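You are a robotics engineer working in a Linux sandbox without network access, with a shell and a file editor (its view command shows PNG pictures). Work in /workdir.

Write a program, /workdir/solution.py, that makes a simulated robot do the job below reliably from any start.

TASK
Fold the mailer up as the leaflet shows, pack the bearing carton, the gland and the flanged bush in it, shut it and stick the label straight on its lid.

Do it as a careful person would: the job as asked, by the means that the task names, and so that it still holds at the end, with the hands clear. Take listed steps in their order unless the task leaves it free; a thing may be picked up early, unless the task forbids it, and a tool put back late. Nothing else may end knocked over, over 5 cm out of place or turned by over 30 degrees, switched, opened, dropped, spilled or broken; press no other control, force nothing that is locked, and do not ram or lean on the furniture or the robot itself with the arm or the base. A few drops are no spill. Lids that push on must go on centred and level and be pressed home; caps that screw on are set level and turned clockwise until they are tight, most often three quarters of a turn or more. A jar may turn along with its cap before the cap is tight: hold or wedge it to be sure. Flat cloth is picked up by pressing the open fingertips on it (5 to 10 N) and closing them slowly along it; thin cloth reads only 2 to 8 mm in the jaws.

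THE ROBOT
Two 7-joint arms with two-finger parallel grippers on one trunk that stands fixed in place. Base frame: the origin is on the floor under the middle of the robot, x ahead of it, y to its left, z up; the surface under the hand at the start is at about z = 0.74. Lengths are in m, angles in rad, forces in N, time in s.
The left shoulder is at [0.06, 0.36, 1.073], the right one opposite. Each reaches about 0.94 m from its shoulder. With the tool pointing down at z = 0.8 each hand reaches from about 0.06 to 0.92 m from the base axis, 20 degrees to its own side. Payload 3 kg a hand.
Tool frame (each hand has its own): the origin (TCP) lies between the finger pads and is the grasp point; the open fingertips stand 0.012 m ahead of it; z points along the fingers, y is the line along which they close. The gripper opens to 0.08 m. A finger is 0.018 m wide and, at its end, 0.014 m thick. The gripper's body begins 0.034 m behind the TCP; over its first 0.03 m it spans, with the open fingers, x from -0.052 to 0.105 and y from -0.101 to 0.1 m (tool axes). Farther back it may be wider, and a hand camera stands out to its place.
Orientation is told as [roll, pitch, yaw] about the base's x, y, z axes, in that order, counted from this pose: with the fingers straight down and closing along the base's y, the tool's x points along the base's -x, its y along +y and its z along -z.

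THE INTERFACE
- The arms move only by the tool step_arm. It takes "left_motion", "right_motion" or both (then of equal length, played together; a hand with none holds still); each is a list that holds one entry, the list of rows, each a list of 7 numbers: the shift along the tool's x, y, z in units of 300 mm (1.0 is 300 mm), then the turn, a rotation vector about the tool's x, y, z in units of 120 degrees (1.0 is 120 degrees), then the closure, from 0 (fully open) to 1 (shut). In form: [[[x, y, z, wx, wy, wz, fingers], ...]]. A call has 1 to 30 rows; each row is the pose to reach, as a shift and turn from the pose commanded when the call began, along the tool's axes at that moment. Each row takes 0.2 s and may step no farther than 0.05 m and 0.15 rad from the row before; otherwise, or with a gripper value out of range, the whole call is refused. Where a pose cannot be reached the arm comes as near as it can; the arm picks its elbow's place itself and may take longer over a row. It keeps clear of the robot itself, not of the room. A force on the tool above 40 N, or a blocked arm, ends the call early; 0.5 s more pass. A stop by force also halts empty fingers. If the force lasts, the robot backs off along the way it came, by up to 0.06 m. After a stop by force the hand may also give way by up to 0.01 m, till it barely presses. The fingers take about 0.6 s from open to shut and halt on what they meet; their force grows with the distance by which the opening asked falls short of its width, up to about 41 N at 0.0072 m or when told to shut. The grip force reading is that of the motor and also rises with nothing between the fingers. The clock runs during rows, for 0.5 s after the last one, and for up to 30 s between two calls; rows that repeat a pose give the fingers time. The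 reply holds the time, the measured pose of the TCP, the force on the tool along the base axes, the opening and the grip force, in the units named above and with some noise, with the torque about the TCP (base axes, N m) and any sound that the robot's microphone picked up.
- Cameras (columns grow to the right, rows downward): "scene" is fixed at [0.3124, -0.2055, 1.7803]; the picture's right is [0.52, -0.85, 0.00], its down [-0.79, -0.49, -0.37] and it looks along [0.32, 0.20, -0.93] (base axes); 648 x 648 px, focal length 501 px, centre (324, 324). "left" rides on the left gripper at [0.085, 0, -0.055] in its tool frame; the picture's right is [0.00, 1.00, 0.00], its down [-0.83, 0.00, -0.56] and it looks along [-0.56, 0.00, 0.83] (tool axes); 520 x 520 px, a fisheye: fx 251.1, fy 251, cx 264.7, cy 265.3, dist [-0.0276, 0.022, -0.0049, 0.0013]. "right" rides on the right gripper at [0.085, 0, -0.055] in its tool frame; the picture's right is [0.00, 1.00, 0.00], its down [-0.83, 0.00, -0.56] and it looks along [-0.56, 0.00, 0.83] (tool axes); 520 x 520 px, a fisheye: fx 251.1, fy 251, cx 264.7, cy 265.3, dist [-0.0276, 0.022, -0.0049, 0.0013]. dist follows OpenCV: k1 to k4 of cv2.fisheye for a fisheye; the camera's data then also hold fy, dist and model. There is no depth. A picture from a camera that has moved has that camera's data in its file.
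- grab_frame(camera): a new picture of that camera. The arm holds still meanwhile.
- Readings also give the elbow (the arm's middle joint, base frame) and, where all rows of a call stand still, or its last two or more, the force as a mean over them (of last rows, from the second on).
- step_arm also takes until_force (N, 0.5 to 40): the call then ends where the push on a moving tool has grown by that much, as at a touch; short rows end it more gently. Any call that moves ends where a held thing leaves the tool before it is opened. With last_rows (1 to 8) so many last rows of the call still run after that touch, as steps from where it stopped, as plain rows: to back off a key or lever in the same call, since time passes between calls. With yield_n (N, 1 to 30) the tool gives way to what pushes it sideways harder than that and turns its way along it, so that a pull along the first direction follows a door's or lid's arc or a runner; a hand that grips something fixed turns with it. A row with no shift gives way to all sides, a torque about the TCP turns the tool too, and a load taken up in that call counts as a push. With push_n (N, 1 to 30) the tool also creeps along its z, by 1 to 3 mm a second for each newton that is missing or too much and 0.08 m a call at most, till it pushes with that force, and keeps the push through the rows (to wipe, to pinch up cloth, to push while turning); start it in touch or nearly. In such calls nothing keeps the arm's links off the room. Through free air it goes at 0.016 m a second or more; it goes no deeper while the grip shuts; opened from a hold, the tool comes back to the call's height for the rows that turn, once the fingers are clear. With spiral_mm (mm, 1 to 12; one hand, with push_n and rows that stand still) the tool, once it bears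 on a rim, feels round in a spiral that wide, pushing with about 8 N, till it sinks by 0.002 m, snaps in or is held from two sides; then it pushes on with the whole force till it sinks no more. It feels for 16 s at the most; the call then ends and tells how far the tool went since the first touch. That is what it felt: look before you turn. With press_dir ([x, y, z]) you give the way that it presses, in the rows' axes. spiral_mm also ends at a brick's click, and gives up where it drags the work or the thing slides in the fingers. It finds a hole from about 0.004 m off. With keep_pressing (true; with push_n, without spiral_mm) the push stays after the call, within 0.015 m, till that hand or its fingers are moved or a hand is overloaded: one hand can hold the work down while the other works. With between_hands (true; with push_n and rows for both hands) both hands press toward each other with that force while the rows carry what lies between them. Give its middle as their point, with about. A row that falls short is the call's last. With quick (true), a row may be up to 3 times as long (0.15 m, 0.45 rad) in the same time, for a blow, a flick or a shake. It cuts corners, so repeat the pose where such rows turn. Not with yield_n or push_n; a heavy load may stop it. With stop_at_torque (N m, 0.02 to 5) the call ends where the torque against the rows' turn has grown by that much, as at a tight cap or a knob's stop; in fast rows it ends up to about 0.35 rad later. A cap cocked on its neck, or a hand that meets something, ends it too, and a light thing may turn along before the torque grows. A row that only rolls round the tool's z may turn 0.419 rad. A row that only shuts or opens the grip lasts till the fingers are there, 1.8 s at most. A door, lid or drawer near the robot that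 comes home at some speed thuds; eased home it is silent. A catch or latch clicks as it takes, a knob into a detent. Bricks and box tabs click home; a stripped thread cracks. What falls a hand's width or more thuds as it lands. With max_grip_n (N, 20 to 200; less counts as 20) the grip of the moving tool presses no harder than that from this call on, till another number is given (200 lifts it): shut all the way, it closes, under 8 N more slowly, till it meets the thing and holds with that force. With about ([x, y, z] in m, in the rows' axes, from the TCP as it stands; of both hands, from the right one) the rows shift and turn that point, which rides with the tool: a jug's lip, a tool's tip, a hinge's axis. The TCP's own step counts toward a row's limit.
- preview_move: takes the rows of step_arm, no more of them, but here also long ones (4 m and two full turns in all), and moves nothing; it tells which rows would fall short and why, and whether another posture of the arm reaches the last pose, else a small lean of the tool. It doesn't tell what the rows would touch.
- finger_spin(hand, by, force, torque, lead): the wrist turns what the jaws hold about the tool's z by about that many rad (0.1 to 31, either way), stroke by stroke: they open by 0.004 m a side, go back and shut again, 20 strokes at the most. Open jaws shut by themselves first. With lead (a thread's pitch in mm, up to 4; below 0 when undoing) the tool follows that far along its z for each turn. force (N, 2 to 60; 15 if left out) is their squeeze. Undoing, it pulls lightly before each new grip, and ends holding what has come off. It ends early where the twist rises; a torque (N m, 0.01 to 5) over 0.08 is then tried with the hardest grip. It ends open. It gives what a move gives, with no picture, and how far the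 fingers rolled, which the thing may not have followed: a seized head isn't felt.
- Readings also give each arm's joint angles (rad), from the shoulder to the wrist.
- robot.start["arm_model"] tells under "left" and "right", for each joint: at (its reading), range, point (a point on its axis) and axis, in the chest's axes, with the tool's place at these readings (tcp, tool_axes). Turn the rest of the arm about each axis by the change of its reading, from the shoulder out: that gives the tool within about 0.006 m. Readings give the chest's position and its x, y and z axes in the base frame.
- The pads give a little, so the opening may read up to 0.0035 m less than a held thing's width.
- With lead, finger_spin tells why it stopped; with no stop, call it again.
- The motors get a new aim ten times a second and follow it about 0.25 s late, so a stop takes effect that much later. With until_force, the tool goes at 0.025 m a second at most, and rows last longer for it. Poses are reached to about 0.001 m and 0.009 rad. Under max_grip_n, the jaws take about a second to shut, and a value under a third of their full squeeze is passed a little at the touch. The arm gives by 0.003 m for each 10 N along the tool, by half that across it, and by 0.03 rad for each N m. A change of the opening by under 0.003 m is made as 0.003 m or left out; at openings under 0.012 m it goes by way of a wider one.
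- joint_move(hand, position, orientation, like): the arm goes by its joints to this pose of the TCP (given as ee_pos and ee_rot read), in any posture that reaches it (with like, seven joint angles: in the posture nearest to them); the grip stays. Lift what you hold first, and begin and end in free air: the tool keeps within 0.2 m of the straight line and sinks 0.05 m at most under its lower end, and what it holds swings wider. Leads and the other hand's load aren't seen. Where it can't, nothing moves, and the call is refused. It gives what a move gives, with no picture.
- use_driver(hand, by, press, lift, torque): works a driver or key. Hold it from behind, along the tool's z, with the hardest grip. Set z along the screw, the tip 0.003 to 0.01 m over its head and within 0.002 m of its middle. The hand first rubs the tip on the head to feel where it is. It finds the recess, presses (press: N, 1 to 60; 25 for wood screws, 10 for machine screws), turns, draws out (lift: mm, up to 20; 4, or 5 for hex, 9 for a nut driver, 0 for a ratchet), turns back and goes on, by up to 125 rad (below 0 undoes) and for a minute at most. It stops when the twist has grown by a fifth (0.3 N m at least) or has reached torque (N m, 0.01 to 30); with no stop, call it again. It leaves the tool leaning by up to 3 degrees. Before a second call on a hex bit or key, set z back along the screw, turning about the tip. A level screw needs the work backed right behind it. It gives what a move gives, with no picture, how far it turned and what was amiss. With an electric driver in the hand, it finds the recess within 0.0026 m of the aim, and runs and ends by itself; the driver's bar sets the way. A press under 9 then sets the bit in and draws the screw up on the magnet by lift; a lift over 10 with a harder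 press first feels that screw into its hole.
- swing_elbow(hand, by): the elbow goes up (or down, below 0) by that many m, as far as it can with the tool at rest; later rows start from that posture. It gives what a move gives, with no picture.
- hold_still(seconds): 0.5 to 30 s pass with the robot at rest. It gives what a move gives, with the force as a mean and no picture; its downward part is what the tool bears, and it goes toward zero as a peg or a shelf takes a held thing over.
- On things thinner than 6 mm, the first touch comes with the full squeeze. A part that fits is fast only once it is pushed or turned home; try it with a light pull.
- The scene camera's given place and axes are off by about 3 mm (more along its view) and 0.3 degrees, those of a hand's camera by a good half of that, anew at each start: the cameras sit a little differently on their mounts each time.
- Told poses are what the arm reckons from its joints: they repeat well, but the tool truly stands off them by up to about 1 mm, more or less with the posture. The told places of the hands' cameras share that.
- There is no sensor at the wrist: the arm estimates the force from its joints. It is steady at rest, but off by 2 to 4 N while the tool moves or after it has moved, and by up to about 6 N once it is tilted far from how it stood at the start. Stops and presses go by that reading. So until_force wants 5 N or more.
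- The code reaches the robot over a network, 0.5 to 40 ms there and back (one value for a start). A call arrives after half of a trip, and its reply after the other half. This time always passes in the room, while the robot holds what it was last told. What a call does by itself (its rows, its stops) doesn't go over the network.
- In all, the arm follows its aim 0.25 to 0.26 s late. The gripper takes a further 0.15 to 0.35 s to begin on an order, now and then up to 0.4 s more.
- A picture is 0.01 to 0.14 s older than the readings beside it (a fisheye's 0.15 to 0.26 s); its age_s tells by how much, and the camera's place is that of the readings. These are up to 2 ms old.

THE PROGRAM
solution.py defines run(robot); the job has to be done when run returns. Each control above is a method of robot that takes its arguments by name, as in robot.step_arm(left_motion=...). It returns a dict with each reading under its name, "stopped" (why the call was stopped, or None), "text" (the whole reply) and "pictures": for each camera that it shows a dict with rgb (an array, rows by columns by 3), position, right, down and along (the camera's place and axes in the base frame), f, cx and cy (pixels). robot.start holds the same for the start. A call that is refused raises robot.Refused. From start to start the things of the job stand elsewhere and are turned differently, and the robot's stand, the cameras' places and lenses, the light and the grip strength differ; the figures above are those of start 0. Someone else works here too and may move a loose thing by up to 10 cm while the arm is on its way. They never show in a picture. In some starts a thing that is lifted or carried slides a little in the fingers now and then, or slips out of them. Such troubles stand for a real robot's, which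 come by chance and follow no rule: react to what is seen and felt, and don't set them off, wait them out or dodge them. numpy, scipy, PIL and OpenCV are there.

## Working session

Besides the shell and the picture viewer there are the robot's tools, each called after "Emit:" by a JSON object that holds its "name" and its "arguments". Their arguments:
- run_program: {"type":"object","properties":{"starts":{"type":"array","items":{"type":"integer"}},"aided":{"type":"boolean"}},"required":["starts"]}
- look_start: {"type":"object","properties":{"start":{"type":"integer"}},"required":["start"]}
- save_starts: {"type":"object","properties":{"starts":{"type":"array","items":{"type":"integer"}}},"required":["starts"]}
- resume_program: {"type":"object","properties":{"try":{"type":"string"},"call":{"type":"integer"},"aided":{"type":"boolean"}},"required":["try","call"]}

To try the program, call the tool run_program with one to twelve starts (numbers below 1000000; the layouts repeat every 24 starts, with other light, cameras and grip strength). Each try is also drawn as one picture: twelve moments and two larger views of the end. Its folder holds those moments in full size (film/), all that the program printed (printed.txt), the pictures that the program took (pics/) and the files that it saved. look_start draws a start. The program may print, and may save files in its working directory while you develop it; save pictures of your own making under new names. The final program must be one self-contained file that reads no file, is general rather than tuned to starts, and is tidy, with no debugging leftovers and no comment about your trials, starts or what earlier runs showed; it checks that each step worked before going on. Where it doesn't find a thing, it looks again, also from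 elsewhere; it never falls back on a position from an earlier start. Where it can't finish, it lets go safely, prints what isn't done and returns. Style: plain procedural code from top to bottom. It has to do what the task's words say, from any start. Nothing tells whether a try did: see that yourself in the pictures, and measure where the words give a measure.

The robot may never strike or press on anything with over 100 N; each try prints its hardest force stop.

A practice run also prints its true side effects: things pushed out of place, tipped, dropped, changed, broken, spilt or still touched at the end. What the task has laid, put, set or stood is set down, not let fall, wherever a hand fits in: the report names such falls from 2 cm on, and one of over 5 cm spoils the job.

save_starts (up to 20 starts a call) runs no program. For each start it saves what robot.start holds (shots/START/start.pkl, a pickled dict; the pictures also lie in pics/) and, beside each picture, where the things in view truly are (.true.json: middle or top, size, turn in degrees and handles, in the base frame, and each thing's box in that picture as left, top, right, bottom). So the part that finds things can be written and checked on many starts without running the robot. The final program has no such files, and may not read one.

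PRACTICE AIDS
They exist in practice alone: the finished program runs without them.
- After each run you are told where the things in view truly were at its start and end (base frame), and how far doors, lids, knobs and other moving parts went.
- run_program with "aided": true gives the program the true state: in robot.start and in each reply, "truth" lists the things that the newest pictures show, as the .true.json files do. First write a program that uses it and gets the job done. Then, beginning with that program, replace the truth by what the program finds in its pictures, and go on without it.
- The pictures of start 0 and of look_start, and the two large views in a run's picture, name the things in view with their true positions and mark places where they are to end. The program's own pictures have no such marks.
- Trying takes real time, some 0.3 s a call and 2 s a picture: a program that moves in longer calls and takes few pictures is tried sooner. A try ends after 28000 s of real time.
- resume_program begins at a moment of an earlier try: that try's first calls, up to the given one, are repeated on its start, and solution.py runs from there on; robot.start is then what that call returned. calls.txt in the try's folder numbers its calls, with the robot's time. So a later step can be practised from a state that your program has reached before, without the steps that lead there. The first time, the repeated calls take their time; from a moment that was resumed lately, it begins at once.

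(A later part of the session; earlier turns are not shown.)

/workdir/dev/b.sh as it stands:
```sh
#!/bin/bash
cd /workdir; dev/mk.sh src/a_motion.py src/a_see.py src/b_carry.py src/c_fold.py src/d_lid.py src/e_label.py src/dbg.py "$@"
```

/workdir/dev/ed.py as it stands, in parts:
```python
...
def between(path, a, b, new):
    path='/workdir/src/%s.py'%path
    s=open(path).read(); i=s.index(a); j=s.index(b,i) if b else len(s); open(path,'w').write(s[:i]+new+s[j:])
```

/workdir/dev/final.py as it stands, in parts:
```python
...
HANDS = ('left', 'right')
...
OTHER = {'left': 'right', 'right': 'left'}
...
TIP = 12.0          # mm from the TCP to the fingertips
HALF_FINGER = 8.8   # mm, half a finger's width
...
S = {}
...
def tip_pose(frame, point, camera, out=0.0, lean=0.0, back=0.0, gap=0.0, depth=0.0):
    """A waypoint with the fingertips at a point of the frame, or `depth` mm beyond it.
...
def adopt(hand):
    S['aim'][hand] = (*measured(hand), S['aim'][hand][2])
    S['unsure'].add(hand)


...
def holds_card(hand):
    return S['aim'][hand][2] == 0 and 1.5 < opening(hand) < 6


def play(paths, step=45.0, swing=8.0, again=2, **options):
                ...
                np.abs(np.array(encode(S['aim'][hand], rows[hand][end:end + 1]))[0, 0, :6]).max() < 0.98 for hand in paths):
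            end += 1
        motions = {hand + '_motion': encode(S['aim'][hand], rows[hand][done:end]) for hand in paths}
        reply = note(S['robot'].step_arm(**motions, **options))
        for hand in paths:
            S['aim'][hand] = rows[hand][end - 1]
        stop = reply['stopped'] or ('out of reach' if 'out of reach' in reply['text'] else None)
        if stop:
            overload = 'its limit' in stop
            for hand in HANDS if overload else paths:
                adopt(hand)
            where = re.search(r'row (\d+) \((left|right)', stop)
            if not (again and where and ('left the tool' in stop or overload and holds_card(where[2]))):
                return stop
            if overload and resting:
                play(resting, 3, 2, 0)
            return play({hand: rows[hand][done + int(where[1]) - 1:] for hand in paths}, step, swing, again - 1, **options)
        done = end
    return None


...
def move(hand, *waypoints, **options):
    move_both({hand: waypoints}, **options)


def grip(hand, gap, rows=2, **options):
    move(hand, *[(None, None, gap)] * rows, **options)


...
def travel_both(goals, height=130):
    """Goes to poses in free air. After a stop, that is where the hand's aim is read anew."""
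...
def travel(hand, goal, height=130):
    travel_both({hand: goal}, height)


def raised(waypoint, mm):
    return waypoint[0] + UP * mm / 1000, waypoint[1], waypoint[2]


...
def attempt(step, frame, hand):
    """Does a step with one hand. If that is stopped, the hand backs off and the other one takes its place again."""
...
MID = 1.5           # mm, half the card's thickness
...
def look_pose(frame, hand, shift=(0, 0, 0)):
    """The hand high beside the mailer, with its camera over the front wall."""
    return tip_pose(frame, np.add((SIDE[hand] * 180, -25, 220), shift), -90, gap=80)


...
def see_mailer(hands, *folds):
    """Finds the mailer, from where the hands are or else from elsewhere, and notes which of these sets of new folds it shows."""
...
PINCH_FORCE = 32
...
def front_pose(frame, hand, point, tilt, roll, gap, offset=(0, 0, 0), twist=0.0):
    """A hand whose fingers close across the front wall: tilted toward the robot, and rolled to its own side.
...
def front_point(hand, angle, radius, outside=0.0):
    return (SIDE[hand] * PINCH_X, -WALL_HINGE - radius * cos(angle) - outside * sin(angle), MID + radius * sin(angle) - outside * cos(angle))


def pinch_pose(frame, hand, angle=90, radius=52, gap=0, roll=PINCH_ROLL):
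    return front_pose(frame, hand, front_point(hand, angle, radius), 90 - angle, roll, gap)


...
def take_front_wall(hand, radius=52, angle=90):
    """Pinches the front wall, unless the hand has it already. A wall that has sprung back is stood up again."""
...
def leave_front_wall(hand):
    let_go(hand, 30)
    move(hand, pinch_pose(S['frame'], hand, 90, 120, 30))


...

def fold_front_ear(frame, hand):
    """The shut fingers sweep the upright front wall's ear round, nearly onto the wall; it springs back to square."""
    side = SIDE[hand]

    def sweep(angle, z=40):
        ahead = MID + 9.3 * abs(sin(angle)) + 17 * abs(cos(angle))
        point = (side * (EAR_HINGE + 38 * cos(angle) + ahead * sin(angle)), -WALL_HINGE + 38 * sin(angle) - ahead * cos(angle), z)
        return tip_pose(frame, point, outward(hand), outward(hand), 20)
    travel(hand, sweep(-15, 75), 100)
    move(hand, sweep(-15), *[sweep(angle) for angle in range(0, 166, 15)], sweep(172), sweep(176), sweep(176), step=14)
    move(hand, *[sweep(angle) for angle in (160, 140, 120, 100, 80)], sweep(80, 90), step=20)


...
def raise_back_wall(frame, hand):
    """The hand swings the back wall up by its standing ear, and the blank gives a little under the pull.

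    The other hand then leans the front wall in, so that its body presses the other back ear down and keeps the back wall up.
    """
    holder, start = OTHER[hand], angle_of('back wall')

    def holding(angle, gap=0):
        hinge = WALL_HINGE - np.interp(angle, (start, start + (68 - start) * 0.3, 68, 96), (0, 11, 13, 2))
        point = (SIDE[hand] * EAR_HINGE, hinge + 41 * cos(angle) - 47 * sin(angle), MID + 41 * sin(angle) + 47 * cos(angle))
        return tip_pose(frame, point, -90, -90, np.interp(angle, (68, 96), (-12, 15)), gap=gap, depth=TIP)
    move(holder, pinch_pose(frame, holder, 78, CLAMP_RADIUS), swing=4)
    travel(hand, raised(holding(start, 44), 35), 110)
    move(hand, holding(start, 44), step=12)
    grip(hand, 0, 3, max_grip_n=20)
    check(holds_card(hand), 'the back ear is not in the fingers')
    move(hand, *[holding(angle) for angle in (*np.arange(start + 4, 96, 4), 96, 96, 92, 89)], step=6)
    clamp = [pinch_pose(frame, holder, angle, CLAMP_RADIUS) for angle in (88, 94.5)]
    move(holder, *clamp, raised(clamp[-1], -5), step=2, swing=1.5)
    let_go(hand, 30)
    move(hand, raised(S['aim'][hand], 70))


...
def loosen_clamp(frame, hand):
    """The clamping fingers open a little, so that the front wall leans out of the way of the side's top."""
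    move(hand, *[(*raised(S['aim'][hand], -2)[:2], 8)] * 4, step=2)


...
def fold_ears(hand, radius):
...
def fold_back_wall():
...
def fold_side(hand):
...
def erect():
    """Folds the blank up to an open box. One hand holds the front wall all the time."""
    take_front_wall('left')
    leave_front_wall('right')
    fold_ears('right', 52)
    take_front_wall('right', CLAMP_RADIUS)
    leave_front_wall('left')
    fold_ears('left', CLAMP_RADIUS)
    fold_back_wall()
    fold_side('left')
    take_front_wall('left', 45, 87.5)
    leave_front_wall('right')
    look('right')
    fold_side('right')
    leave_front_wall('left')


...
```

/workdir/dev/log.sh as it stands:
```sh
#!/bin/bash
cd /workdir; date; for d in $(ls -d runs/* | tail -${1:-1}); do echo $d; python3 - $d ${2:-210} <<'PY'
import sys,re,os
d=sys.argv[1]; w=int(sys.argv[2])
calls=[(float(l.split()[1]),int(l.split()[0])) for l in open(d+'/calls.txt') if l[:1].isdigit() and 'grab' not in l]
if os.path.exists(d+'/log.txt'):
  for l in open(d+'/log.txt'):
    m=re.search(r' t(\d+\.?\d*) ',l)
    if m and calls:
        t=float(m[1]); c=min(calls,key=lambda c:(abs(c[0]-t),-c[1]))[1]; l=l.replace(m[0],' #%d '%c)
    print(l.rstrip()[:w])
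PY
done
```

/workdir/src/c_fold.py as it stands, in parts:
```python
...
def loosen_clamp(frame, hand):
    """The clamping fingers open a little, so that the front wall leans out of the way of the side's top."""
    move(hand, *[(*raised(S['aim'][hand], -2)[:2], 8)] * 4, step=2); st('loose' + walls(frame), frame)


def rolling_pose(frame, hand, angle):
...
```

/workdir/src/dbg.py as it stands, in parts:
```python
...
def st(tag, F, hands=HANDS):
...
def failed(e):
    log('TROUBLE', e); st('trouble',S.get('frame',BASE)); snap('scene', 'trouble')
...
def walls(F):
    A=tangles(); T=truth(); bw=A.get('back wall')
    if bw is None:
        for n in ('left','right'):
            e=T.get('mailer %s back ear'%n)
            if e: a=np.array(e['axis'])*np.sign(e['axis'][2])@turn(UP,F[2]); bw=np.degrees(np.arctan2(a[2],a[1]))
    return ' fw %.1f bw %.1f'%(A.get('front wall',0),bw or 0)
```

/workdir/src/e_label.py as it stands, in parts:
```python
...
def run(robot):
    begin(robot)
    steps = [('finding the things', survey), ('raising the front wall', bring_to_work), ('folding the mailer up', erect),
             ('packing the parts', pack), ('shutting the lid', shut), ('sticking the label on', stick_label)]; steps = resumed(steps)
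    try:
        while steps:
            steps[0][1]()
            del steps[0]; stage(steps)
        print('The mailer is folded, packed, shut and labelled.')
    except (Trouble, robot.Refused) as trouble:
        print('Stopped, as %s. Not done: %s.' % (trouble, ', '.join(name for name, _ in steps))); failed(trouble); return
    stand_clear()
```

```bash
cd /workdir; for s in 51 55 56; do grep -n -B1 "ear held" <(dev/log.sh 6 100 | awk -v s=start$s '/^runs/{r=$0} r~s') | head -2; done
python3 - <<'EOF'
import sys; sys.path.insert(0,'dev'); from ed import *
sub('e_label',"; failed(trouble); return","; failed(trouble)")
sub('a_motion',"""            overload = 'its limit' in stop
            for hand in HANDS if overload else paths:
                adopt(hand)
            where = re.search(r'row (\\d+) \\((left|right)', stop)
            if not (again and where and ('left the tool' in stop or overload and holds_card(where[2]))):
                return stop
            if overload and resting:
""","""            for hand in HANDS if reply['stopped'] else paths:
                adopt(hand)
            where = re.search(r'row (\\d+) \\((left|right)', stop)
            if not (again and where and ('left the tool' in stop or 'its limit' in stop and holds_card(where[2]))):
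                return stop
            if resting:
""")
sub('c_fold',"96, 96, 92, 89)]","96, 96, 94)]")
sub('c_fold',"[:2], 8)] * 4","[:2], 6)] * 4")
EOF
cat > src/t2.py <<'EOF'

def FIRST():
    see_mailer(['left'], {'left front ear': 88, 'left back ear': 88})
    fold_back_wall(); fold_side('left')
STOP_AT=9
def stand_clear(): pass
EOF
dev/b.sh src/t2.py; grep -E "^(15[0-9]|16[0-1]) " runs/102_start56/calls.txt | cut -c1-200 | tail -4
```

```text
60-v24 l #150 fit 1/38/9/45 err(-0.6 0.7 -0.1) moved 0.4
61:ear held #155 L(-94.8 99.1 49.0) F(-0 -0 1) g2.9 R(75.6 -67.3 36.4) F(-1 -0 2) g2.9 M(0.3 -0.3 -0.1)
51-v19 l #122 fit 1/39/9/47 err(-0.7 0.1 0.0) moved 1.7
52:ear held #127 L(-95.2 99.7 48.0) F(-1 0 2) g2.8 R(76.1 -65.6 35.2) F(1 -1 2) g2.8 M(-0.2 0.9 -0.1)
54-v21 l #132 fit 1/38/10/47 err(0.5 1.3 -0.0) moved 2.3
55:ear held #137 L(-95.1 99.9 49.1) F(1 -1 1) g2.9 R(75.7 -65.7 35.3) F(-2 -1 2) g2.9 M(-1.0 0.5 0.1)
158 260.7 s step_arm
159 264.6 s step_arm
160 266.5 s step_arm
161 269.4 s step_arm
```

```bash
cd /workdir; sed -n '149,153p' runs/102_start51/calls.txt; sed -n '121,125p' runs/102_start55/calls.txt; sed -n '131,135p' runs/102_start56/calls.txt
```

```text
149 236.1 s step_arm
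150 237.1 s hold_still
151 237.1 s grab_frame
152 238.6 s step_arm
153 240.7 s step_arm
121 200.2 s step_arm
122 201.2 s hold_still
123 201.2 s grab_frame
124 202.7 s step_arm
125 204.9 s step_arm
131 211.3 s step_arm
132 212.4 s hold_still
133 212.4 s grab_frame
134 213.8 s step_arm
135 216.0 s step_arm
```

Emit:
{"name": "resume_program", "arguments": {"try": "102_start51", "call": 151, "aided": true}}

```text
start 51: the program ran to its end; ended at 348 s after 44 calls; force stops 0; side effects: sp box front is still touched; sp box left inner is still touched; sp box right front ear is still touched; picture: runs/103_start51/film.png
truly, at the start (base frame, m): mailer middle [0.42, -0.025, 0.741], turned -78.0 degrees; bearing carton middle [0.373, 0.286, 0.748], turned 179.0 degrees; mailer inside top [0.424, -0.024, 0.743], turned -78.0 degrees; gland middle [0.671, 0.185, 0.748], turned 23.0 degrees; flanged bush middle [0.461, 0.268, 0.749], turned -13.0 degrees; label middle [0.624, -0.402, 0.815], turned -85.0 degrees; mailer right back ear middle [0.534, -0.125, 0.741], turned to 0.0 degrees (shut 90.0, open 0.0); mailer right wall top middle [0.455, -0.188, 0.741], turned to 0.0 degrees (shut 90.0, open 0.0); mailer right lid wing middle [0.622, -0.096, 0.741], turned to 0.0 degrees (shut 90.0, open 0.0); mailer right outer wall middle [0.448, -0.153, 0.741], turned to -0.0 degrees (shut 90.0, open 0.0); mailer right inner wall middle [0.463, -0.223, 0.741], turned to 0.0 degrees (shut 90.0, open 0.0); mailer back wall middle [0.51, -0.006, 0.741], turned to -0.0 degrees (shut 90.0, open 0.0); mailer lid middle [0.598, 0.013, 0.741], turned to -0.0 degrees (shut 90.0, open 0.0); mailer right front ear middle [0.358, -0.162, 0.741], turned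 to -0.0 degrees (shut 90.0, open 0.0); label feeder middle [0.666, -0.399, 0.777], turned -85.0 degrees; mailer tuck flap middle [0.682, 0.031, 0.741], turned to -0.0 degrees (shut 90.0, open 0.0)
truly, at the end (base frame, m): mailer middle [0.469, 0.09, 0.742], turned -90.0 degrees; bearing carton middle [0.381, 0.5, 0.748], turned -156.0 degrees; mailer inside top [0.473, 0.09, 0.743], turned -90.0 degrees; gland middle [0.66, 0.32, 0.748], turned 26.0 degrees; flanged bush middle [0.542, 0.42, 0.749], turned 19.0 degrees; label middle [0.624, -0.402, 0.815], turned -85.0 degrees; mailer left outer wall middle [0.47, 0.188, 0.774], turned to 89.1 degrees (shut 90.0, open 0.0); mailer left inner wall middle [0.47, 0.175, 0.778], turned to 95.5 degrees (shut 90.0, open 0.0); mailer left front ear middle [0.435, 0.185, 0.774], turned to 89.4 degrees (shut 90.0, open 0.0); mailer left wall top middle [0.47, 0.186, 0.808], turned to 72.1 degrees (shut 90.0, open 0.0); mailer right front ear middle [0.434, -0.009, 0.774], turned to 81.7 degrees (shut 90.0, open 0.0); mailer left back ear middle [0.507, 0.185, 0.776], turned to 89.3 degrees (shut 90.0, open 0.0); mailer front wall middle [0.409, 0.09, 0.774], turned to 87.2 degrees (shut 90.0, open 0.0); mailer right outer wall middle [0.469, -0.041, 0.742], turned to 0.3 degrees (shut 90.0, open 0.0); mailer right back ear middle [0.507, -0.013, 0.776], turned to 72.8 degrees (shut 90.0, open 0.0); mailer right wall top middle [0.469, -0.077, 0.742], turned to 0.4 degrees (shut 90.0, open 0.0)
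truly, parts that move: mailer right back ear turns from 90 (shut) to 0 (open) degrees: 0 at the start, 0 to 172 on the way, 72.8 at the end; mailer right wall top turns from 90 (shut) to 0 (open) degrees: 0 at the start, 0 to 0.4 on the way, 0.4 at the end; mailer right lid wing turns from 90 (shut) to 0 (open) degrees: 0 at the start, 0 to 1.3 on the way, 1.3 at the end; mailer right outer wall turns from 90 (shut) to 0 (open) degrees: -0 at the start, -0 to 7.6 on the way, 0.3 at the end; mailer right inner wall turns from 90 (shut) to 0 (open) degrees: 0 at the start, 0 to 0.1 on the way, 0.1 at the end; mailer back wall turns from 90 (shut) to 0 (open) degrees: -0 at the start, -0 to 89.4 on the way, 89.4 at the end; mailer lid turns from 90 (shut) to 0 (open) degrees: -0 at the start, -0 to 0.1 on the way, 0.1 at the end; mailer right front ear turns from 90 (shut) to 0 (open) degrees: -0 at the start, -0 to 168.7 on the way, 81.7 at the end
Stopped, as the tabs of the left side did not click. Not done: first, packing the parts, shutting the lid, sticking the label on.
```

```bash
cd /workdir; dev/log.sh 1 185 | grep -vE "^(tipped|under|level|raised|rest)"
```

```text
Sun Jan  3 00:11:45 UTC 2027
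runs/103_start51
v01 l #152 fit 1 err(-0.4 0.3 -0.1) moved 0.4
ear held #157 L(-94.7 99.0 48.5) F(1 -1 1) g2.9 R(76.0 -67.0 36.2) F(-1 -1 3) g2.9 M(0.4 0.0 0.0)
back up fw 78.6 bw 87.7 #159 L(-95.6 7.0 40.9) F(-3 3 1) g2.9 R(77.0 -68.6 36.2) F(1 -5 3) g2.9 M(0.1 -3.6 0.9)
clamped fw 92.3 bw 88.0 #160 L(-96.1 7.2 40.7) F(-4 5 1) g2.9 R(76.5 -59.0 36.9) F(6 -9 15) g2.9 M(-0.5 -2.6 1.3)
off fw 92.3 bw 85.4 #162 L(-94.0 5.6 110.1) F(1 1 1) g29.9 R(74.7 -56.9 36.8) F(0 -2 11) g2.9 M(-0.8 0.9 0.3)
v02 l #164 fit 5/6/37/31/24 err(-0.9 0.2 -0.0) moved 2.3
v03 l #173 fit 5/6/65 err(-0.7 0.3 0.2) moved 1.5
loose fw 83.1 bw 89.4 #175 L(-180.6 -26.6 232.6) F(2 1 1) g79.8 R(75.7 -58.9 34.9) F(-1 -4 11) g6.2 M(0.2 4.5 -0.2)
up #177 L(-126.8 -6.6 116.7) F(-1 -0 0) g39.7 R(76.1 -58.5 34.8) F(-1 -1 11) g6.2 M(0.9 4.8 -0.1)
a170 [90.4 68.0 9.6 tabX 27.1 z 82.7] fw 82.9 bw 89.4 #178 L(-97.6 -5.7 80.4) F(-3 1 3) g39.7 R(76.1 -58.5 34.8) F(-1 -2 11) g6.2 M(0.9 4.8 -0.1)
STOP stopped in row 15 (left hand): the held thing left the tool; the commanded pose is now the [] [[2.534, -0.625, -2.229, 2.447, -1.15, 0.66, 1.271], [0.574, 0.476, 0.234, 2.389, 0.26
closed [90.4 68.4 111.6 tabX 92.1 z 2.9] fw 85.3 bw 82.5 #181 L(-94.6 -5.3 36.7) F(4 -1 5) g10.4 R(75.4 -56.8 34.4) F(-2 1 12) g6.1 M(0.3 5.3 -0.4)
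pushed [90.3 70.1 109.9 tabX 92.0 z 2.7] fw 85.3 bw 82.5 #182 L(-94.8 -5.6 36.0) F(8 -0 2) g10.6 R(75.3 -56.8 34.3) F(-3 2 11) g6.1 M(0.0 5.1 -0.4)
palm [89.2 76.0 94.8 tabX 81.3 z 3.2] fw 85.7 bw 82.5 #183 L(-95.4 -5.5 37.2) F(2 -1 -0) g23.7 R(75.8 -56.5 34.2) F(-3 1 12) g6.1 M(0.2 5.2 -0.4)
STOP stopped in row 5 (left hand): the held thing left the tool; the commanded pose is now the  [] [[2.484, -0.675, -2.18, 2.438, -1.206, 0.717, 1.3], [0.559, 0.483, 0.241, 2.368, 0.264
closed [90.3 66.6 113.3 tabX 92.0 z 3.1] fw 85.4 bw 82.5 #186 L(-96.7 -5.1 36.3) F(2 -0 5) g10.2 R(75.8 -56.3 34.0) F(-3 3 14) g5.9 M(-1.8 5.6 -0.2)
pushed [90.3 68.0 112.0 tabX 92.1 z 3.0] fw 85.4 bw 82.5 #187 L(-96.6 -4.6 36.1) F(3 -0 4) g10.6 R(75.8 -56.3 34.0) F(-2 3 14) g5.8 M(-1.8 5.7 -0.2)
palm [89.2 72.4 96.6 tabX 79.4 z 4.0] fw 85.6 bw 82.5 #188 L(-95.6 -4.8 38.1) F(1 -1 1) g23.7 R(76.6 -56.4 33.9) F(-2 3 15) g5.8 M(-1.5 5.6 -0.3)
closed [90.4 66.7 113.2 tabX 92.0 z 3.1] fw 86.0 bw 82.5 #189 L(-96.8 -5.0 36.3) F(2 -2 4) g10.2 R(76.5 -56.7 33.7) F(-2 2 14) g5.8 M(-1.6 5.3 -0.4)
pushed [90.3 68.0 111.9 tabX 92.0 z 3.0] fw 86.0 bw 82.5 #190 L(-96.8 -5.2 36.2) F(3 -0 3) g10.4 R(76.6 -56.7 33.7) F(-2 2 14) g5.8 M(-1.7 5.1 -0.4)
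palm [89.1 72.1 95.7 tabX 78.0 z 4.4] fw 86.9 bw 82.5 #191 L(-95.5 -4.8 37.4) F(1 1 0) g24.6 R(76.7 -56.0 33.5) F(-0 2 15) g5.9 M(-1.7 5.2 -0.4)
closed [90.4 66.0 113.9 tabX 92.1 z 3.2] fw 87.1 bw 82.5 #192 L(-96.8 -5.4 36.4) F(0 -2 3) g10.1 R(76.6 -56.2 33.5) F(-1 2 15) g5.8 M(-1.8 4.6 -0.2)
pushed [90.3 67.4 112.6 tabX 92.1 z 3.0] fw 87.1 bw 82.5 #193 L(-96.8 -4.9 36.2) F(3 0 3) g10.6 R(76.5 -56.2 33.5) F(-1 2 15) g5.8 M(-1.7 5.0 -0.4)
palm [89.1 72.2 95.5 tabX 77.9 z 4.4] fw 87.2 bw 82.5 #194 L(-95.5 -4.7 37.7) F(1 2 1) g24.6 R(76.5 -56.2 33.5) F(-1 2 15) g5.8 M(-1.7 5.0 -0.4)
TROUBLE the tabs of the left side did not click
trouble #194 L(-95.5 -4.7 37.7) F(1 2 1) g24.6 R(76.5 -56.2 33.5) F(-1 2 15) g5.8 M(-1.7 5.0 -0.4)
```

```bash
cd /workdir; python3 - <<'EOF'
import sys; sys.path.insert(0,'dev'); from ed import *
sub('c_fold','''def fold_front_ear(frame, hand):''','''def crease_front_wall(frame, hand, far):
    """The other hand holds the blank down, and the front finger sweeps the wall far over; it springs back to nearly square."""
    def holding(z):
        return tip_pose(frame, (-20, 110, z), 180, 180, 18, -HALF_FINGER, 80)

    def sweep(angle, gap=40):
        return front_pose(frame, hand, front_point(hand, angle, 50, MID), 0, 0, gap, (0, -gap / 2, TIP))
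    travel(OTHER[hand], holding(12), 120)
    move(OTHER[hand], holding(-3), step=3); st('held' + walls(frame), frame)
    move(hand, *[sweep(90, gap) for gap in (12, 12, 12, 24, 40, 40)]); st('open' + walls(frame), frame)
    move(hand, *[sweep(angle) for angle in (*range(100, 141, 10), far, far, far)], step=8); st('over' + walls(frame), frame)
    move(hand, *[sweep(angle) for angle in range(135, 74, -15)], raised(sweep(75), 40), step=14); st('rest' + walls(frame), frame)


def fold_front_ear(frame, hand):''')
sub('c_fold',"[:2], 6)] * 4","[:2], 8)] * 4")
EOF
cat > src/t2.py <<'EOF'

def FIRST():
    crease_front_wall(S['frame'], 'right', 152)
    travel_both({hand: look_pose(S['frame'], hand) for hand in HANDS}, 200)
    see_mailer(HANDS, {'front wall': 85}, {'front wall': 70}); st('now' + walls(S['frame']), S['frame'])
STOP_AT=9
def stand_clear(): pass
EOF
dev/b.sh src/t2.py; dev/log.sh 7 100 | grep -E "^runs|4 left"; grep -A3 -E "^$(dev/log.sh 7 100 | awk '/^runs/{r=$0} r~/102_start51/&&/4 left/' | sed -E 's/.*#([0-9]+).*/\1/') " runs/102_start51/calls.txt
```

```text
runs/102_start48
== STAGE done, 4 left #64 M(-0.1 -0.9 -0.2)
runs/102_start49
== STAGE done, 4 left #100 M(0.1 0.2 -0.0)
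runs/102_start50
== STAGE done, 4 left #81 M(0.6 0.5 -0.1)
runs/102_start51
== STAGE done, 4 left #106 M(0.2 -0.1 0.0)
runs/102_start55
== STAGE done, 4 left #78 M(0.4 -0.1 -0.1)
runs/102_start56
== STAGE done, 4 left #88 M(-0.3 -1.1 -0.2)
runs/103_start51
106 150.0 s hold_still
107 150.0 s grab_frame
108 153.4 s step_arm
109 154.6 s step_arm
```

Emit:
{"name": "resume_program", "arguments": {"try": "102_start51", "call": 107, "aided": true}}

```text
start 51: the program ran to its end; ended at 158 s after 5 calls; force stops 0; side effects: sp box is still touched; sp box front is still touched; sp box back is still touched; sp box lid is still touched; picture: runs/104_start51/film.png
truly, at the start (base frame, m): mailer middle [0.42, -0.025, 0.741], turned -78.0 degrees; bearing carton middle [0.373, 0.286, 0.748], turned 179.0 degrees; mailer inside top [0.424, -0.024, 0.743], turned -78.0 degrees; gland middle [0.671, 0.185, 0.748], turned 23.0 degrees; flanged bush middle [0.461, 0.268, 0.749], turned -13.0 degrees; label middle [0.624, -0.402, 0.815], turned -85.0 degrees; mailer right back ear middle [0.534, -0.125, 0.741], turned to 0.0 degrees (shut 90.0, open 0.0); mailer right wall top middle [0.455, -0.188, 0.741], turned to 0.0 degrees (shut 90.0, open 0.0); mailer right lid wing middle [0.622, -0.096, 0.741], turned to 0.0 degrees (shut 90.0, open 0.0); mailer right outer wall middle [0.448, -0.153, 0.741], turned to -0.0 degrees (shut 90.0, open 0.0); mailer right inner wall middle [0.463, -0.223, 0.741], turned to 0.0 degrees (shut 90.0, open 0.0); mailer back wall middle [0.51, -0.006, 0.741], turned to -0.0 degrees (shut 90.0, open 0.0); mailer lid middle [0.598, 0.013, 0.741], turned to -0.0 degrees (shut 90.0, open 0.0); mailer right front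 ear middle [0.358, -0.162, 0.741], turned to -0.0 degrees (shut 90.0, open 0.0); label feeder middle [0.666, -0.399, 0.777], turned -85.0 degrees; mailer tuck flap middle [0.682, 0.031, 0.741], turned to -0.0 degrees (shut 90.0, open 0.0)
truly, at the end (base frame, m): mailer middle [0.465, 0.085, 0.743], turned -89.0 degrees; bearing carton middle [0.381, 0.5, 0.748], turned -156.0 degrees; mailer inside top [0.469, 0.085, 0.744], turned -89.0 degrees; gland middle [0.66, 0.32, 0.748], turned 26.0 degrees; flanged bush middle [0.542, 0.42, 0.749], turned 19.0 degrees; label middle [0.624, -0.402, 0.815], turned -85.0 degrees; mailer back wall middle [0.556, 0.086, 0.741], turned to 1.0 degrees (shut 90.0, open 0.0); mailer right front ear middle [0.409, -0.037, 0.775], turned to 0.3 degrees (shut 90.0, open 0.0); mailer lid middle [0.646, 0.087, 0.741], turned to 0.0 degrees (shut 90.0, open 0.0); mailer front wall middle [0.408, 0.085, 0.776], turned to 93.5 degrees (shut 90.0, open 0.0); mailer right outer wall middle [0.466, -0.046, 0.743], turned to 0.2 degrees (shut 90.0, open 0.0); mailer left back ear middle [0.554, 0.207, 0.742], turned to 0.2 degrees (shut 90.0, open 0.0); mailer right wall top middle [0.466, -0.082, 0.743], turned to 0.0 degrees (shut 90.0, open 0.0); mailer left lid wing middle [0.646, 0.198, 0.742], turned to 0.0 degrees (shut 90.0, open 0.0); mailer right back ear middle [0.556, -0.035, 0.742], turned to 0.8 degrees (shut 90.0, open 0.0); mailer right inner wall middle [0.466, -0.117, 0.743], turned to 0.0 degrees (shut 90.0, open 0.0)
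truly, parts that move: mailer right back ear turns from 90 (shut) to 0 (open) degrees: 0 at the start, 0 to 0.8 on the way, 0.8 at the end; mailer right wall top turns from 90 (shut) to 0 (open) degrees: 0 at the start, 0 to 0 on the way, 0 at the end; mailer right lid wing turns from 90 (shut) to 0 (open) degrees: 0 at the start, 0 to 0.7 on the way, 0.7 at the end; mailer right outer wall turns from 90 (shut) to 0 (open) degrees: -0 at the start, -0 to 0.8 on the way, 0.2 at the end; mailer right inner wall turns from 90 (shut) to 0 (open) degrees: 0 at the start, 0 to 0 on the way, 0 at the end; mailer back wall turns from 90 (shut) to 0 (open) degrees: -0 at the start, -0 to 1 on the way, 1 at the end; mailer lid turns from 90 (shut) to 0 (open) degrees: -0 at the start, -0 to -0 on the way, 0 at the end; mailer right front ear turns from 90 (shut) to 0 (open) degrees: -0 at the start, -0 to 0.3 on the way, 0.3 at the end
Stopped, as a move was stopped: out of reach. Not done: first, packing the parts, shutting the lid, sticking the label on.
```

```bash
cd /workdir; dev/log.sh 1 185
```

```text
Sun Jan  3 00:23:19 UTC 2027
runs/104_start51
held fw 90.6 bw 0.0 #109 L(-14.4 109.2 17.5) F(0 -4 12) g79.5 R(71.2 -58.1 66.4) F(-1 -3 11) g2.4 M(0.6 0.9 -0.3)
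open fw 85.9 bw 0.8 #110 L(-14.5 109.9 17.5) F(0 -3 12) g79.5 R(76.2 -42.4 64.7) F(-1 -3 2) g40.2 M(1.2 2.0 0.0) tilt1
STOP out of reach ['ar as the arm can: row 3 (row 3: the arm would meet the other arm; short by 0.005 m and 0.0 rad)'] [[0.019, 0.672, 0.403, 2.162, 0.197, 0.246, -1.424], [0.351, 0.457
TROUBLE a move was stopped: out of reach
trouble #111 L(-14.5 110.2 17.5) F(1 -2 11) g79.5 R(75.6 -34.0 64.8) F(-3 -3 2) g40.2 M(1.4 2.5 0.1) tilt1
```

View /workdir/runs/104_start51/trouble.png

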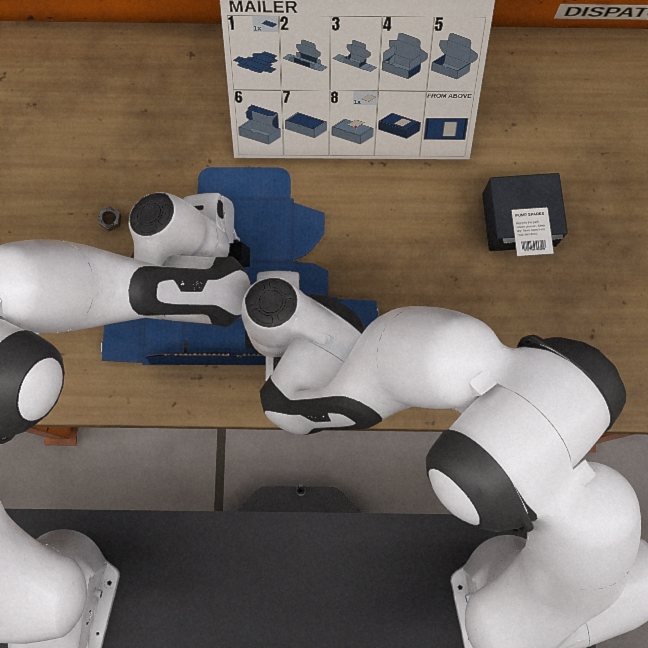

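```bash
cd /workdir; dev/log.sh 8 150 | awk '/^runs/{r=$0} r~/102_start51/' | grep -E "^(pinched|upright|drawn|beside)"
```

```text
beside #97 L(-44.8 19.6 17.4) F(2 -4 14) g0.0 R(76.0 -88.8 8.9) F(-2 -0 1) g80.0 M(-0.1 -0.2 0.1)
pinched #101 L(-44.7 21.6 17.2) F(3 2 13) g0.0 R(75.5 -93.8 52.1) F(-5 1 2) g2.7 M(0.7 3.6 2.2)
upright #103 L(-179.6 34.9 232.6) F(2 -1 -0) g79.5 R(74.8 -58.6 66.3) F(-2 1 10) g2.6 M(3.2 4.6 0.5)
drawn #104 L(-180.2 -25.9 232.8) F(1 -1 -0) g79.5 R(74.9 -60.9 66.5) F(-2 -5 12) g2.4 M(3.6 -2.9 0.4)
```

```bash
cd /workdir; python3 - <<'EOF'
import sys; sys.path.insert(0,'dev'); from ed import *
sub('c_fold',"(-20, 110, z), 180, 180, 18, -HALF_FINGER, 80)","(-45, 110, z), 180, 180, 22, -HALF_FINGER, 80)")
sub('c_fold',"""    def sweep(angle, gap=40):
        return front_pose(frame, hand, front_point(hand, angle, 50, MID), 0, 0, gap, (0, -gap / 2, TIP))""","""    def sweep(angle, gap=40, roll=24):
        return front_pose(frame, hand, front_point(hand, angle, 50, MID), 0, roll, gap, (HALF_FINGER, -gap / 2, TIP))""")
sub('c_fold',"*[sweep(90, gap) for gap in (12, 12, 12, 24, 40, 40)])","*[sweep(88, gap, 0) for gap in (12, 12, 12, 24, 40, 40)], sweep(88))")
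EOF
dev/b.sh src/t2.py
```

```text
(no output)
```

Emit:
{"name": "resume_program", "arguments": {"try": "102_start51", "call": 107, "aided": true}}

```text
start 51: the program ran to its end; ended at 168 s after 9 calls; force stops 0; side effects: none; picture: runs/105_start51/film.png
truly, at the start (base frame, m): mailer middle [0.42, -0.025, 0.741], turned -78.0 degrees; bearing carton middle [0.373, 0.286, 0.748], turned 179.0 degrees; mailer inside top [0.424, -0.024, 0.743], turned -78.0 degrees; gland middle [0.671, 0.185, 0.748], turned 23.0 degrees; flanged bush middle [0.461, 0.268, 0.749], turned -13.0 degrees; label middle [0.624, -0.402, 0.815], turned -85.0 degrees; mailer right back ear middle [0.534, -0.125, 0.741], turned to 0.0 degrees (shut 90.0, open 0.0); mailer right wall top middle [0.455, -0.188, 0.741], turned to 0.0 degrees (shut 90.0, open 0.0); mailer right lid wing middle [0.622, -0.096, 0.741], turned to 0.0 degrees (shut 90.0, open 0.0); mailer right outer wall middle [0.448, -0.153, 0.741], turned to -0.0 degrees (shut 90.0, open 0.0); mailer right inner wall middle [0.463, -0.223, 0.741], turned to 0.0 degrees (shut 90.0, open 0.0); mailer back wall middle [0.51, -0.006, 0.741], turned to -0.0 degrees (shut 90.0, open 0.0); mailer lid middle [0.598, 0.013, 0.741], turned to -0.0 degrees (shut 90.0, open 0.0); mailer right front ear middle [0.358, -0.162, 0.741], turned to -0.0 degrees (shut 90.0, open 0.0); label feeder middle [0.666, -0.399, 0.777], turned -85.0 degrees; mailer tuck flap middle [0.682, 0.031, 0.741], turned to -0.0 degrees (shut 90.0, open 0.0)
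truly, at the end (base frame, m): mailer middle [0.465, 0.085, 0.742], turned -89.0 degrees; bearing carton middle [0.381, 0.5, 0.748], turned -156.0 degrees; mailer inside top [0.469, 0.085, 0.743], turned -89.0 degrees; gland middle [0.66, 0.32, 0.748], turned 26.0 degrees; flanged bush middle [0.542, 0.42, 0.749], turned 19.0 degrees; label middle [0.624, -0.402, 0.815], turned -85.0 degrees; mailer right front ear middle [0.397, -0.037, 0.771], turned to -2.9 degrees (shut 90.0, open 0.0); mailer left front ear middle [0.394, 0.206, 0.771], turned to -2.9 degrees (shut 90.0, open 0.0); mailer left wall top middle [0.463, 0.252, 0.742], turned to 0.1 degrees (shut 90.0, open 0.0); mailer right wall top middle [0.467, -0.081, 0.742], turned to 0.0 degrees (shut 90.0, open 0.0); mailer left inner wall middle [0.463, 0.288, 0.742], turned to 0.0 degrees (shut 90.0, open 0.0); mailer right inner wall middle [0.467, -0.117, 0.742], turned to 0.0 degrees (shut 90.0, open 0.0); mailer right outer wall middle [0.467, -0.046, 0.742], turned to 0.1 degrees (shut 90.0, open 0.0); mailer left outer wall middle [0.464, 0.216, 0.742], turned to 0.0 degrees (shut 90.0, open 0.0); mailer left back ear middle [0.554, 0.208, 0.742], turned to 0.2 degrees (shut 90.0, open 0.0); mailer right back ear middle [0.557, -0.035, 0.742], turned to 0.8 degrees (shut 90.0, open 0.0)
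truly, parts that move: mailer right back ear turns from 90 (shut) to 0 (open) degrees: 0 at the start, 0 to 0.8 on the way, 0.8 at the end; mailer right wall top turns from 90 (shut) to 0 (open) degrees: 0 at the start, 0 to 0 on the way, 0 at the end; mailer right lid wing turns from 90 (shut) to 0 (open) degrees: 0 at the start, 0 to 0 on the way, 0 at the end; mailer right outer wall turns from 90 (shut) to 0 (open) degrees: -0 at the start, -0 to 0.3 on the way, 0.1 at the end; mailer right inner wall turns from 90 (shut) to 0 (open) degrees: 0 at the start, 0 to 0 on the way, 0 at the end; mailer back wall turns from 90 (shut) to 0 (open) degrees: -0 at the start, -0 to 2.1 on the way, -0 at the end; mailer lid turns from 90 (shut) to 0 (open) degrees: -0 at the start, -0 to -0 on the way, 0 at the end; mailer right front ear turns from 90 (shut) to 0 (open) degrees: -0 at the start, -16.2 to 0.3 on the way, -2.9 at the end
The mailer is folded, packed, shut and labelled.
```

```bash
cd /workdir; dev/log.sh 1 185
```

```text
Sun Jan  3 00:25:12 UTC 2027
runs/105_start51
held fw 90.6 bw 0.0 #109 L(-40.7 108.6 17.4) F(-0 -6 14) g79.7 R(71.1 -58.0 66.3) F(-2 -2 11) g2.4 M(0.6 0.9 -0.3)
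open fw 83.2 bw 2.1 #110 L(-40.7 110.1 17.8) F(-1 -1 12) g79.5 R(73.1 -43.4 67.8) F(-3 -2 1) g40.2 M(1.2 2.7 0.1) tilt2
over fw 142.7 bw 0.0 #111 L(-40.8 110.4 17.8) F(-0 0 12) g79.5 R(72.6 1.9 45.3) F(-1 -8 10) g40.6 M(1.4 3.0 0.3)
rest fw 72.7 bw 0.0 #112 L(-40.8 110.4 17.8) F(-1 0 11) g79.5 R(73.0 -54.4 105.3) F(-2 -2 2) g39.8 M(1.4 3.0 0.3)
v01 lr #114 fit 0/1 err(0.0 -1.5 -0.0) moved 3.9 fw=75/?
now fw 0.0 bw 0.0 #114 L(-182.0 -25.6 232.2) F(1 -0 1) g79.5 R(178.4 -27.9 232.9) F(0 -0 2) g80.0 M(-0.0 1.5 0.0)
== STAGE done, 3 left #114 M(-0.0 1.5 0.0)
```

```bash
cd /workdir; python3 - <<'EOF'
import sys; sys.path.insert(0,'dev'); from ed import *
between('c_fold','def crease_front_wall','def fold_front_ear','''def crease_front_wall(frame, hand):
    """The other hand holds the blank down while the front finger sweeps the wall far over, so that it springs back less."""
    def holding(z):
        return tip_pose(frame, (-45, 110, z), 180, 180, 22, -HALF_FINGER, 80)

    def sweep(angle, gap=40, roll=24):
        return front_pose(frame, hand, front_point(hand, angle, 50, MID), 0, roll, gap, (HALF_FINGER, -gap / 2, TIP))
    travel(OTHER[hand], holding(12), 120)
    move(OTHER[hand], holding(-3), step=3); st('held' + walls(frame), frame)
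    move(hand, *[sweep(86, gap, 0) for gap in (12, 12, 12, 24, 40)], *[sweep(angle) for angle in (86, 100, 110, 120, 130, 140, 150, 150, 150)], step=8); st('over' + walls(frame), frame)
    move(hand, *[sweep(angle) for angle in (135, 120, 105, 86)], *[pinch_pose(frame, hand, gap=gap) for gap in (24, 12, 0, 0, 0)], step=12, max_grip_n=PINCH_FORCE); st('again' + walls(frame), frame)


''')
sub('c_fold','''    take_front_wall('left')
    leave_front_wall('right')
    fold_ears('right', 52)''','''    attempt(crease_front_wall, S['frame'], 'right')
    take_front_wall('left')
    leave_front_wall('right')
    fold_ears('right', 52)''')
sub('c_fold',"""[:2], 8)] * 4, step=2); st('loose' + walls(frame), frame)""","""[:2], 8)] * 4, step=2); st('loose' + walls(frame), frame)
    grip(hand, 8, 3, push_n=14, keep_pressing=True); st('kept' + walls(frame), frame)
    adopt(hand)""")
sub('a_motion',"""            if resting:
""","""            if resting and 'its limit' in stop:
""")
EOF
cat > src/t2.py <<'EOF'

STOP_AT=3
def stand_clear(): pass
EOF
dev/b.sh src/t2.py
```

```text
(no output)
```

Emit:
{"name": "resume_program", "arguments": {"try": "102_start51", "call": 107, "aided": true}}

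```text
start 51: the program ran to its end; ended at 380 s after 113 calls; force stops 0; side effects: none; picture: runs/106_start51/film.png
truly, at the start (base frame, m): mailer middle [0.42, -0.025, 0.741], turned -78.0 degrees; bearing carton middle [0.373, 0.286, 0.748], turned 179.0 degrees; mailer inside top [0.424, -0.024, 0.743], turned -78.0 degrees; gland middle [0.671, 0.185, 0.748], turned 23.0 degrees; flanged bush middle [0.461, 0.268, 0.749], turned -13.0 degrees; label middle [0.624, -0.402, 0.815], turned -85.0 degrees; mailer right back ear middle [0.534, -0.125, 0.741], turned to 0.0 degrees (shut 90.0, open 0.0); mailer right wall top middle [0.455, -0.188, 0.741], turned to 0.0 degrees (shut 90.0, open 0.0); mailer right lid wing middle [0.622, -0.096, 0.741], turned to 0.0 degrees (shut 90.0, open 0.0); mailer right outer wall middle [0.448, -0.153, 0.741], turned to -0.0 degrees (shut 90.0, open 0.0); mailer right inner wall middle [0.463, -0.223, 0.741], turned to 0.0 degrees (shut 90.0, open 0.0); mailer back wall middle [0.51, -0.006, 0.741], turned to -0.0 degrees (shut 90.0, open 0.0); mailer lid middle [0.598, 0.013, 0.741], turned to -0.0 degrees (shut 90.0, open 0.0); mailer right front ear middle [0.358, -0.162, 0.741], turned to -0.0 degrees (shut 90.0, open 0.0); label feeder middle [0.666, -0.399, 0.777], turned -85.0 degrees; mailer tuck flap middle [0.682, 0.031, 0.741], turned to -0.0 degrees (shut 90.0, open 0.0)
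truly, at the end (base frame, m): mailer middle [0.464, 0.088, 0.741], turned -89.0 degrees; bearing carton middle [0.381, 0.5, 0.748], turned -156.0 degrees; mailer inside top [0.468, 0.088, 0.743], turned -89.0 degrees; gland middle [0.66, 0.32, 0.748], turned 26.0 degrees; flanged bush middle [0.542, 0.42, 0.749], turned 19.0 degrees; label middle [0.624, -0.402, 0.815], turned -85.0 degrees; mailer left wall top middle [0.464, 0.183, 0.807], turned to 88.7 degrees (shut 90.0, open 0.0); mailer left inner wall middle [0.464, 0.18, 0.775], turned to 90.7 degrees (shut 90.0, open 0.0); mailer left outer wall middle [0.464, 0.187, 0.774], turned to 89.6 degrees (shut 90.0, open 0.0); mailer front wall middle [0.405, 0.088, 0.774], turned to 88.9 degrees (shut 90.0, open 0.0); mailer left lid wing middle [0.523, 0.2, 0.865], turned to 1.3 degrees (shut 90.0, open 0.0); mailer lid middle [0.525, 0.089, 0.864], turned to 0.3 degrees (shut 90.0, open 0.0); mailer right lid wing middle [0.525, -0.022, 0.864], turned to 1.3 degrees (shut 90.0, open 0.0); mailer back wall middle [0.524, 0.089, 0.774], turned to 89.3 degrees (shut 90.0, open 0.0); mailer tuck flap middle [0.525, 0.089, 0.95], turned to 0.0 degrees (shut 90.0, open 0.0); mailer right wall top middle [0.465, -0.007, 0.807], turned to 87.6 degrees (shut 90.0, open 0.0)
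truly, parts that move: mailer right back ear turns from 90 (shut) to 0 (open) degrees: 0 at the start, 0 to 172 on the way, 89.5 at the end; mailer right wall top turns from 90 (shut) to 0 (open) degrees: 0 at the start, 0 to 87.6 on the way, 87.6 at the end; mailer right lid wing turns from 90 (shut) to 0 (open) degrees: 0 at the start, 0 to 1.4 on the way, 1.3 at the end; mailer right outer wall turns from 90 (shut) to 0 (open) degrees: -0 at the start, -0 to 90.4 on the way, 89.6 at the end; mailer right inner wall turns from 90 (shut) to 0 (open) degrees: 0 at the start, 0 to 109.7 on the way, 91.7 at the end; mailer back wall turns from 90 (shut) to 0 (open) degrees: -0 at the start, -0 to 89.5 on the way, 89.3 at the end; mailer lid turns from 90 (shut) to 0 (open) degrees: -0 at the start, -0 to 0.3 on the way, 0.3 at the end; mailer right front ear turns from 90 (shut) to 0 (open) degrees: -0 at the start, -15.2 to 172 on the way, 89.5 at the end
The mailer is folded, packed, shut and labelled.
```

```bash
cd /workdir; dev/log.sh 1 175 | grep -vE "^(tipped|under|level|raised|rest|swept|ear up|over #)"
```

```text
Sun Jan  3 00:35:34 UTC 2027
runs/106_start51
held fw 90.6 bw 0.0 #109 L(-40.7 108.6 17.4) F(-0 -6 14) g79.7 R(71.1 -58.0 66.3) F(-2 -2 11) g2.4 M(0.6 0.9 -0.3)
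over fw 142.4 bw 0.0 #110 L(-40.8 110.1 17.8) F(-0 -1 12) g79.5 R(72.9 1.6 46.0) F(-2 -7 10) g40.5 M(1.1 2.5 0.1)
again fw 88.1 bw 0.5 #111 L(-40.6 109.9 17.7) F(-0 -2 12) g79.5 R(75.4 -58.6 55.7) F(-2 3 1) g2.9 M(0.9 2.1 -0.1) tilt1
taken #116 L(-75.8 -60.0 54.2) F(2 -0 1) g2.9 R(75.5 -60.1 55.4) F(0 1 2) g2.9 M(1.0 -0.6 0.1)
v01 r #120 fit 1 err(0.2 0.4 -0.0) moved 1.3
v02 r #132 fit 1/36/9/45 err(0.1 0.8 -0.2) moved 1.6
taken #138 L(-77.0 -59.9 54.8) F(-2 0 0) g2.9 R(75.7 -60.2 36.7) F(-1 0 1) g2.9 M(-0.0 -1.0 0.1)
v03 l #142 fit 1 err(-0.6 0.9 -0.1) moved 1.1
v04 l #154 fit 1/37/8/44 err(-0.5 0.2 -0.2) moved 1.0
ear held #159 L(-94.7 99.3 49.2) F(-0 1 -0) g2.9 R(76.1 -66.8 36.3) F(-0 -1 1) g2.9 M(0.2 -0.5 0.1)
back up fw 78.9 bw 87.8 #161 L(-95.0 7.2 41.0) F(-2 3 2) g2.9 R(77.0 -68.5 35.6) F(2 -5 2) g2.9 M(0.3 -3.6 0.8)
clamped fw 92.3 bw 88.4 #162 L(-95.7 7.7 40.6) F(-5 4 2) g2.9 R(76.5 -58.9 36.3) F(2 -9 13) g2.9 M(-0.7 -2.2 1.1)
off fw 92.3 bw 87.7 #164 L(-94.9 4.8 109.8) F(2 -1 1) g29.9 R(74.9 -56.9 36.2) F(-1 -2 11) g2.9 M(-0.8 1.1 0.2)
v05 l #166 fit 4/27/42/37/24 err(-0.9 0.6 0.1) moved 1.7
v06 l #175 fit 4/5/62 err(-0.8 0.1 -0.1) moved 0.9
loose fw 88.5 bw 87.7 #177 L(-179.7 -24.9 232.6) F(-0 1 0) g80.0 R(76.2 -58.5 35.4) F(-1 -4 13) g7.8 M(0.8 0.0 0.1)
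kept fw 88.9 bw 87.6 #178 L(-179.6 -25.0 232.6) F(-0 1 0) g80.0 R(76.0 -58.2 35.1) F(0 -3 13) g7.7 M(0.8 -0.0 0.1)
up #180 L(-126.3 -5.3 117.3) F(-1 -0 1) g40.6 R(75.6 -58.7 34.2) F(0 -3 14) g7.7 M(1.0 0.2 0.1)
a170 [90.4 67.2 9.2 tabX 27.4 z 84.1] fw 87.3 bw 88.9 #181 L(-96.5 -5.2 81.0) F(-2 0 4) g40.6 R(75.7 -58.7 34.2) F(1 -3 14) g7.7 M(1.1 0.3 0.0)
closed [90.4 72.0 108.1 tabX 92.0 z 2.5] fw 85.7 bw 87.7 #182 L(-94.7 -4.5 38.8) F(3 2 7) g10.1 R(75.3 -59.0 34.1) F(1 -6 16) g7.7 M(0.6 1.2 0.1)
pushed [90.4 80.3 100.0 tabX 92.0 z 1.6] fw 85.8 bw 87.7 #183 L(-94.5 -4.7 37.1) F(5 3 2) g10.6 R(75.1 -58.9 34.1) F(0 -6 16) g7.7 M(0.4 1.2 0.1)  heard: click, click
palm [89.6 88.7 90.6 tabX 90.8 z 0.7] fw 86.9 bw 87.7 #184 L(-94.5 -5.0 38.9) F(0 1 1) g23.7 R(75.1 -58.8 34.2) F(-1 -5 15) g7.7 M(0.1 1.2 0.1)
off #185 L(-94.9 -6.2 118.4) F(-0 -1 0) g23.7 R(75.2 -58.7 34.2) F(-2 -5 15) g7.7 M(0.1 1.4 0.2)
v07 l #187 fit 5 err(0.1 0.3 0.2) moved 2.1
taken #193 L(-75.2 -61.8 47.5) F(-0 -0 1) g2.9 R(74.8 -60.8 34.2) F(-1 -4 15) g7.7 M(-0.1 -0.4 -0.1)
v08 r #198 fit 1 err(0.9 0.3 -0.0) moved 1.0
v09 r #207 fit 1/2/55 err(0.3 0.1 -0.1) moved 1.7
up #210 L(-75.3 -60.7 47.6) F(-1 0 3) g2.9 R(126.8 -5.9 116.1) F(1 0 1) g40.6 M(-0.7 -0.0 0.2)
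a170 [90.4 65.9 9.5 tabX 27.7 z 85.4] fw 88.0 bw 88.3 #211 L(-75.8 -60.9 47.6) F(-3 0 1) g2.9 R(96.9 -5.6 80.6) F(1 1 6) g40.6 M(-1.5 0.4 0.4)
closed [90.4 70.4 109.7 tabX 92.1 z 2.7] fw 87.9 bw 88.3 #212 L(-75.1 -60.8 47.4) F(2 -1 0) g2.9 R(95.4 -5.9 38.5) F(1 -1 9) g10.2 M(-0.2 -0.0 0.1)
pushed [90.4 79.5 100.8 tabX 92.1 z 1.7] fw 87.9 bw 88.3 #213 L(-75.1 -60.8 47.4) F(2 -1 1) g2.9 R(95.3 -6.2 37.0) F(-3 2 6) g10.6 M(0.0 -0.4 -0.1)  heard: click, click
palm [89.6 87.6 91.7 tabX 90.8 z 0.8] fw 88.4 bw 89.4 #214 L(-75.3 -60.8 47.4) F(1 -2 0) g2.9 R(95.5 -6.2 37.4) F(-0 -1 1) g24.5 M(-0.3 -0.6 0.0)
off #215 L(-75.4 -60.6 47.4) F(1 -2 1) g2.9 R(95.6 -6.0 117.7) F(-1 -0 0) g24.5 M(-0.4 -0.4 -0.0)
v10 r #217 fit 1 err(0.2 1.5 0.1) moved 1.2
== STAGE done, 3 left #220 M(-0.6 -1.4 -0.2)
```

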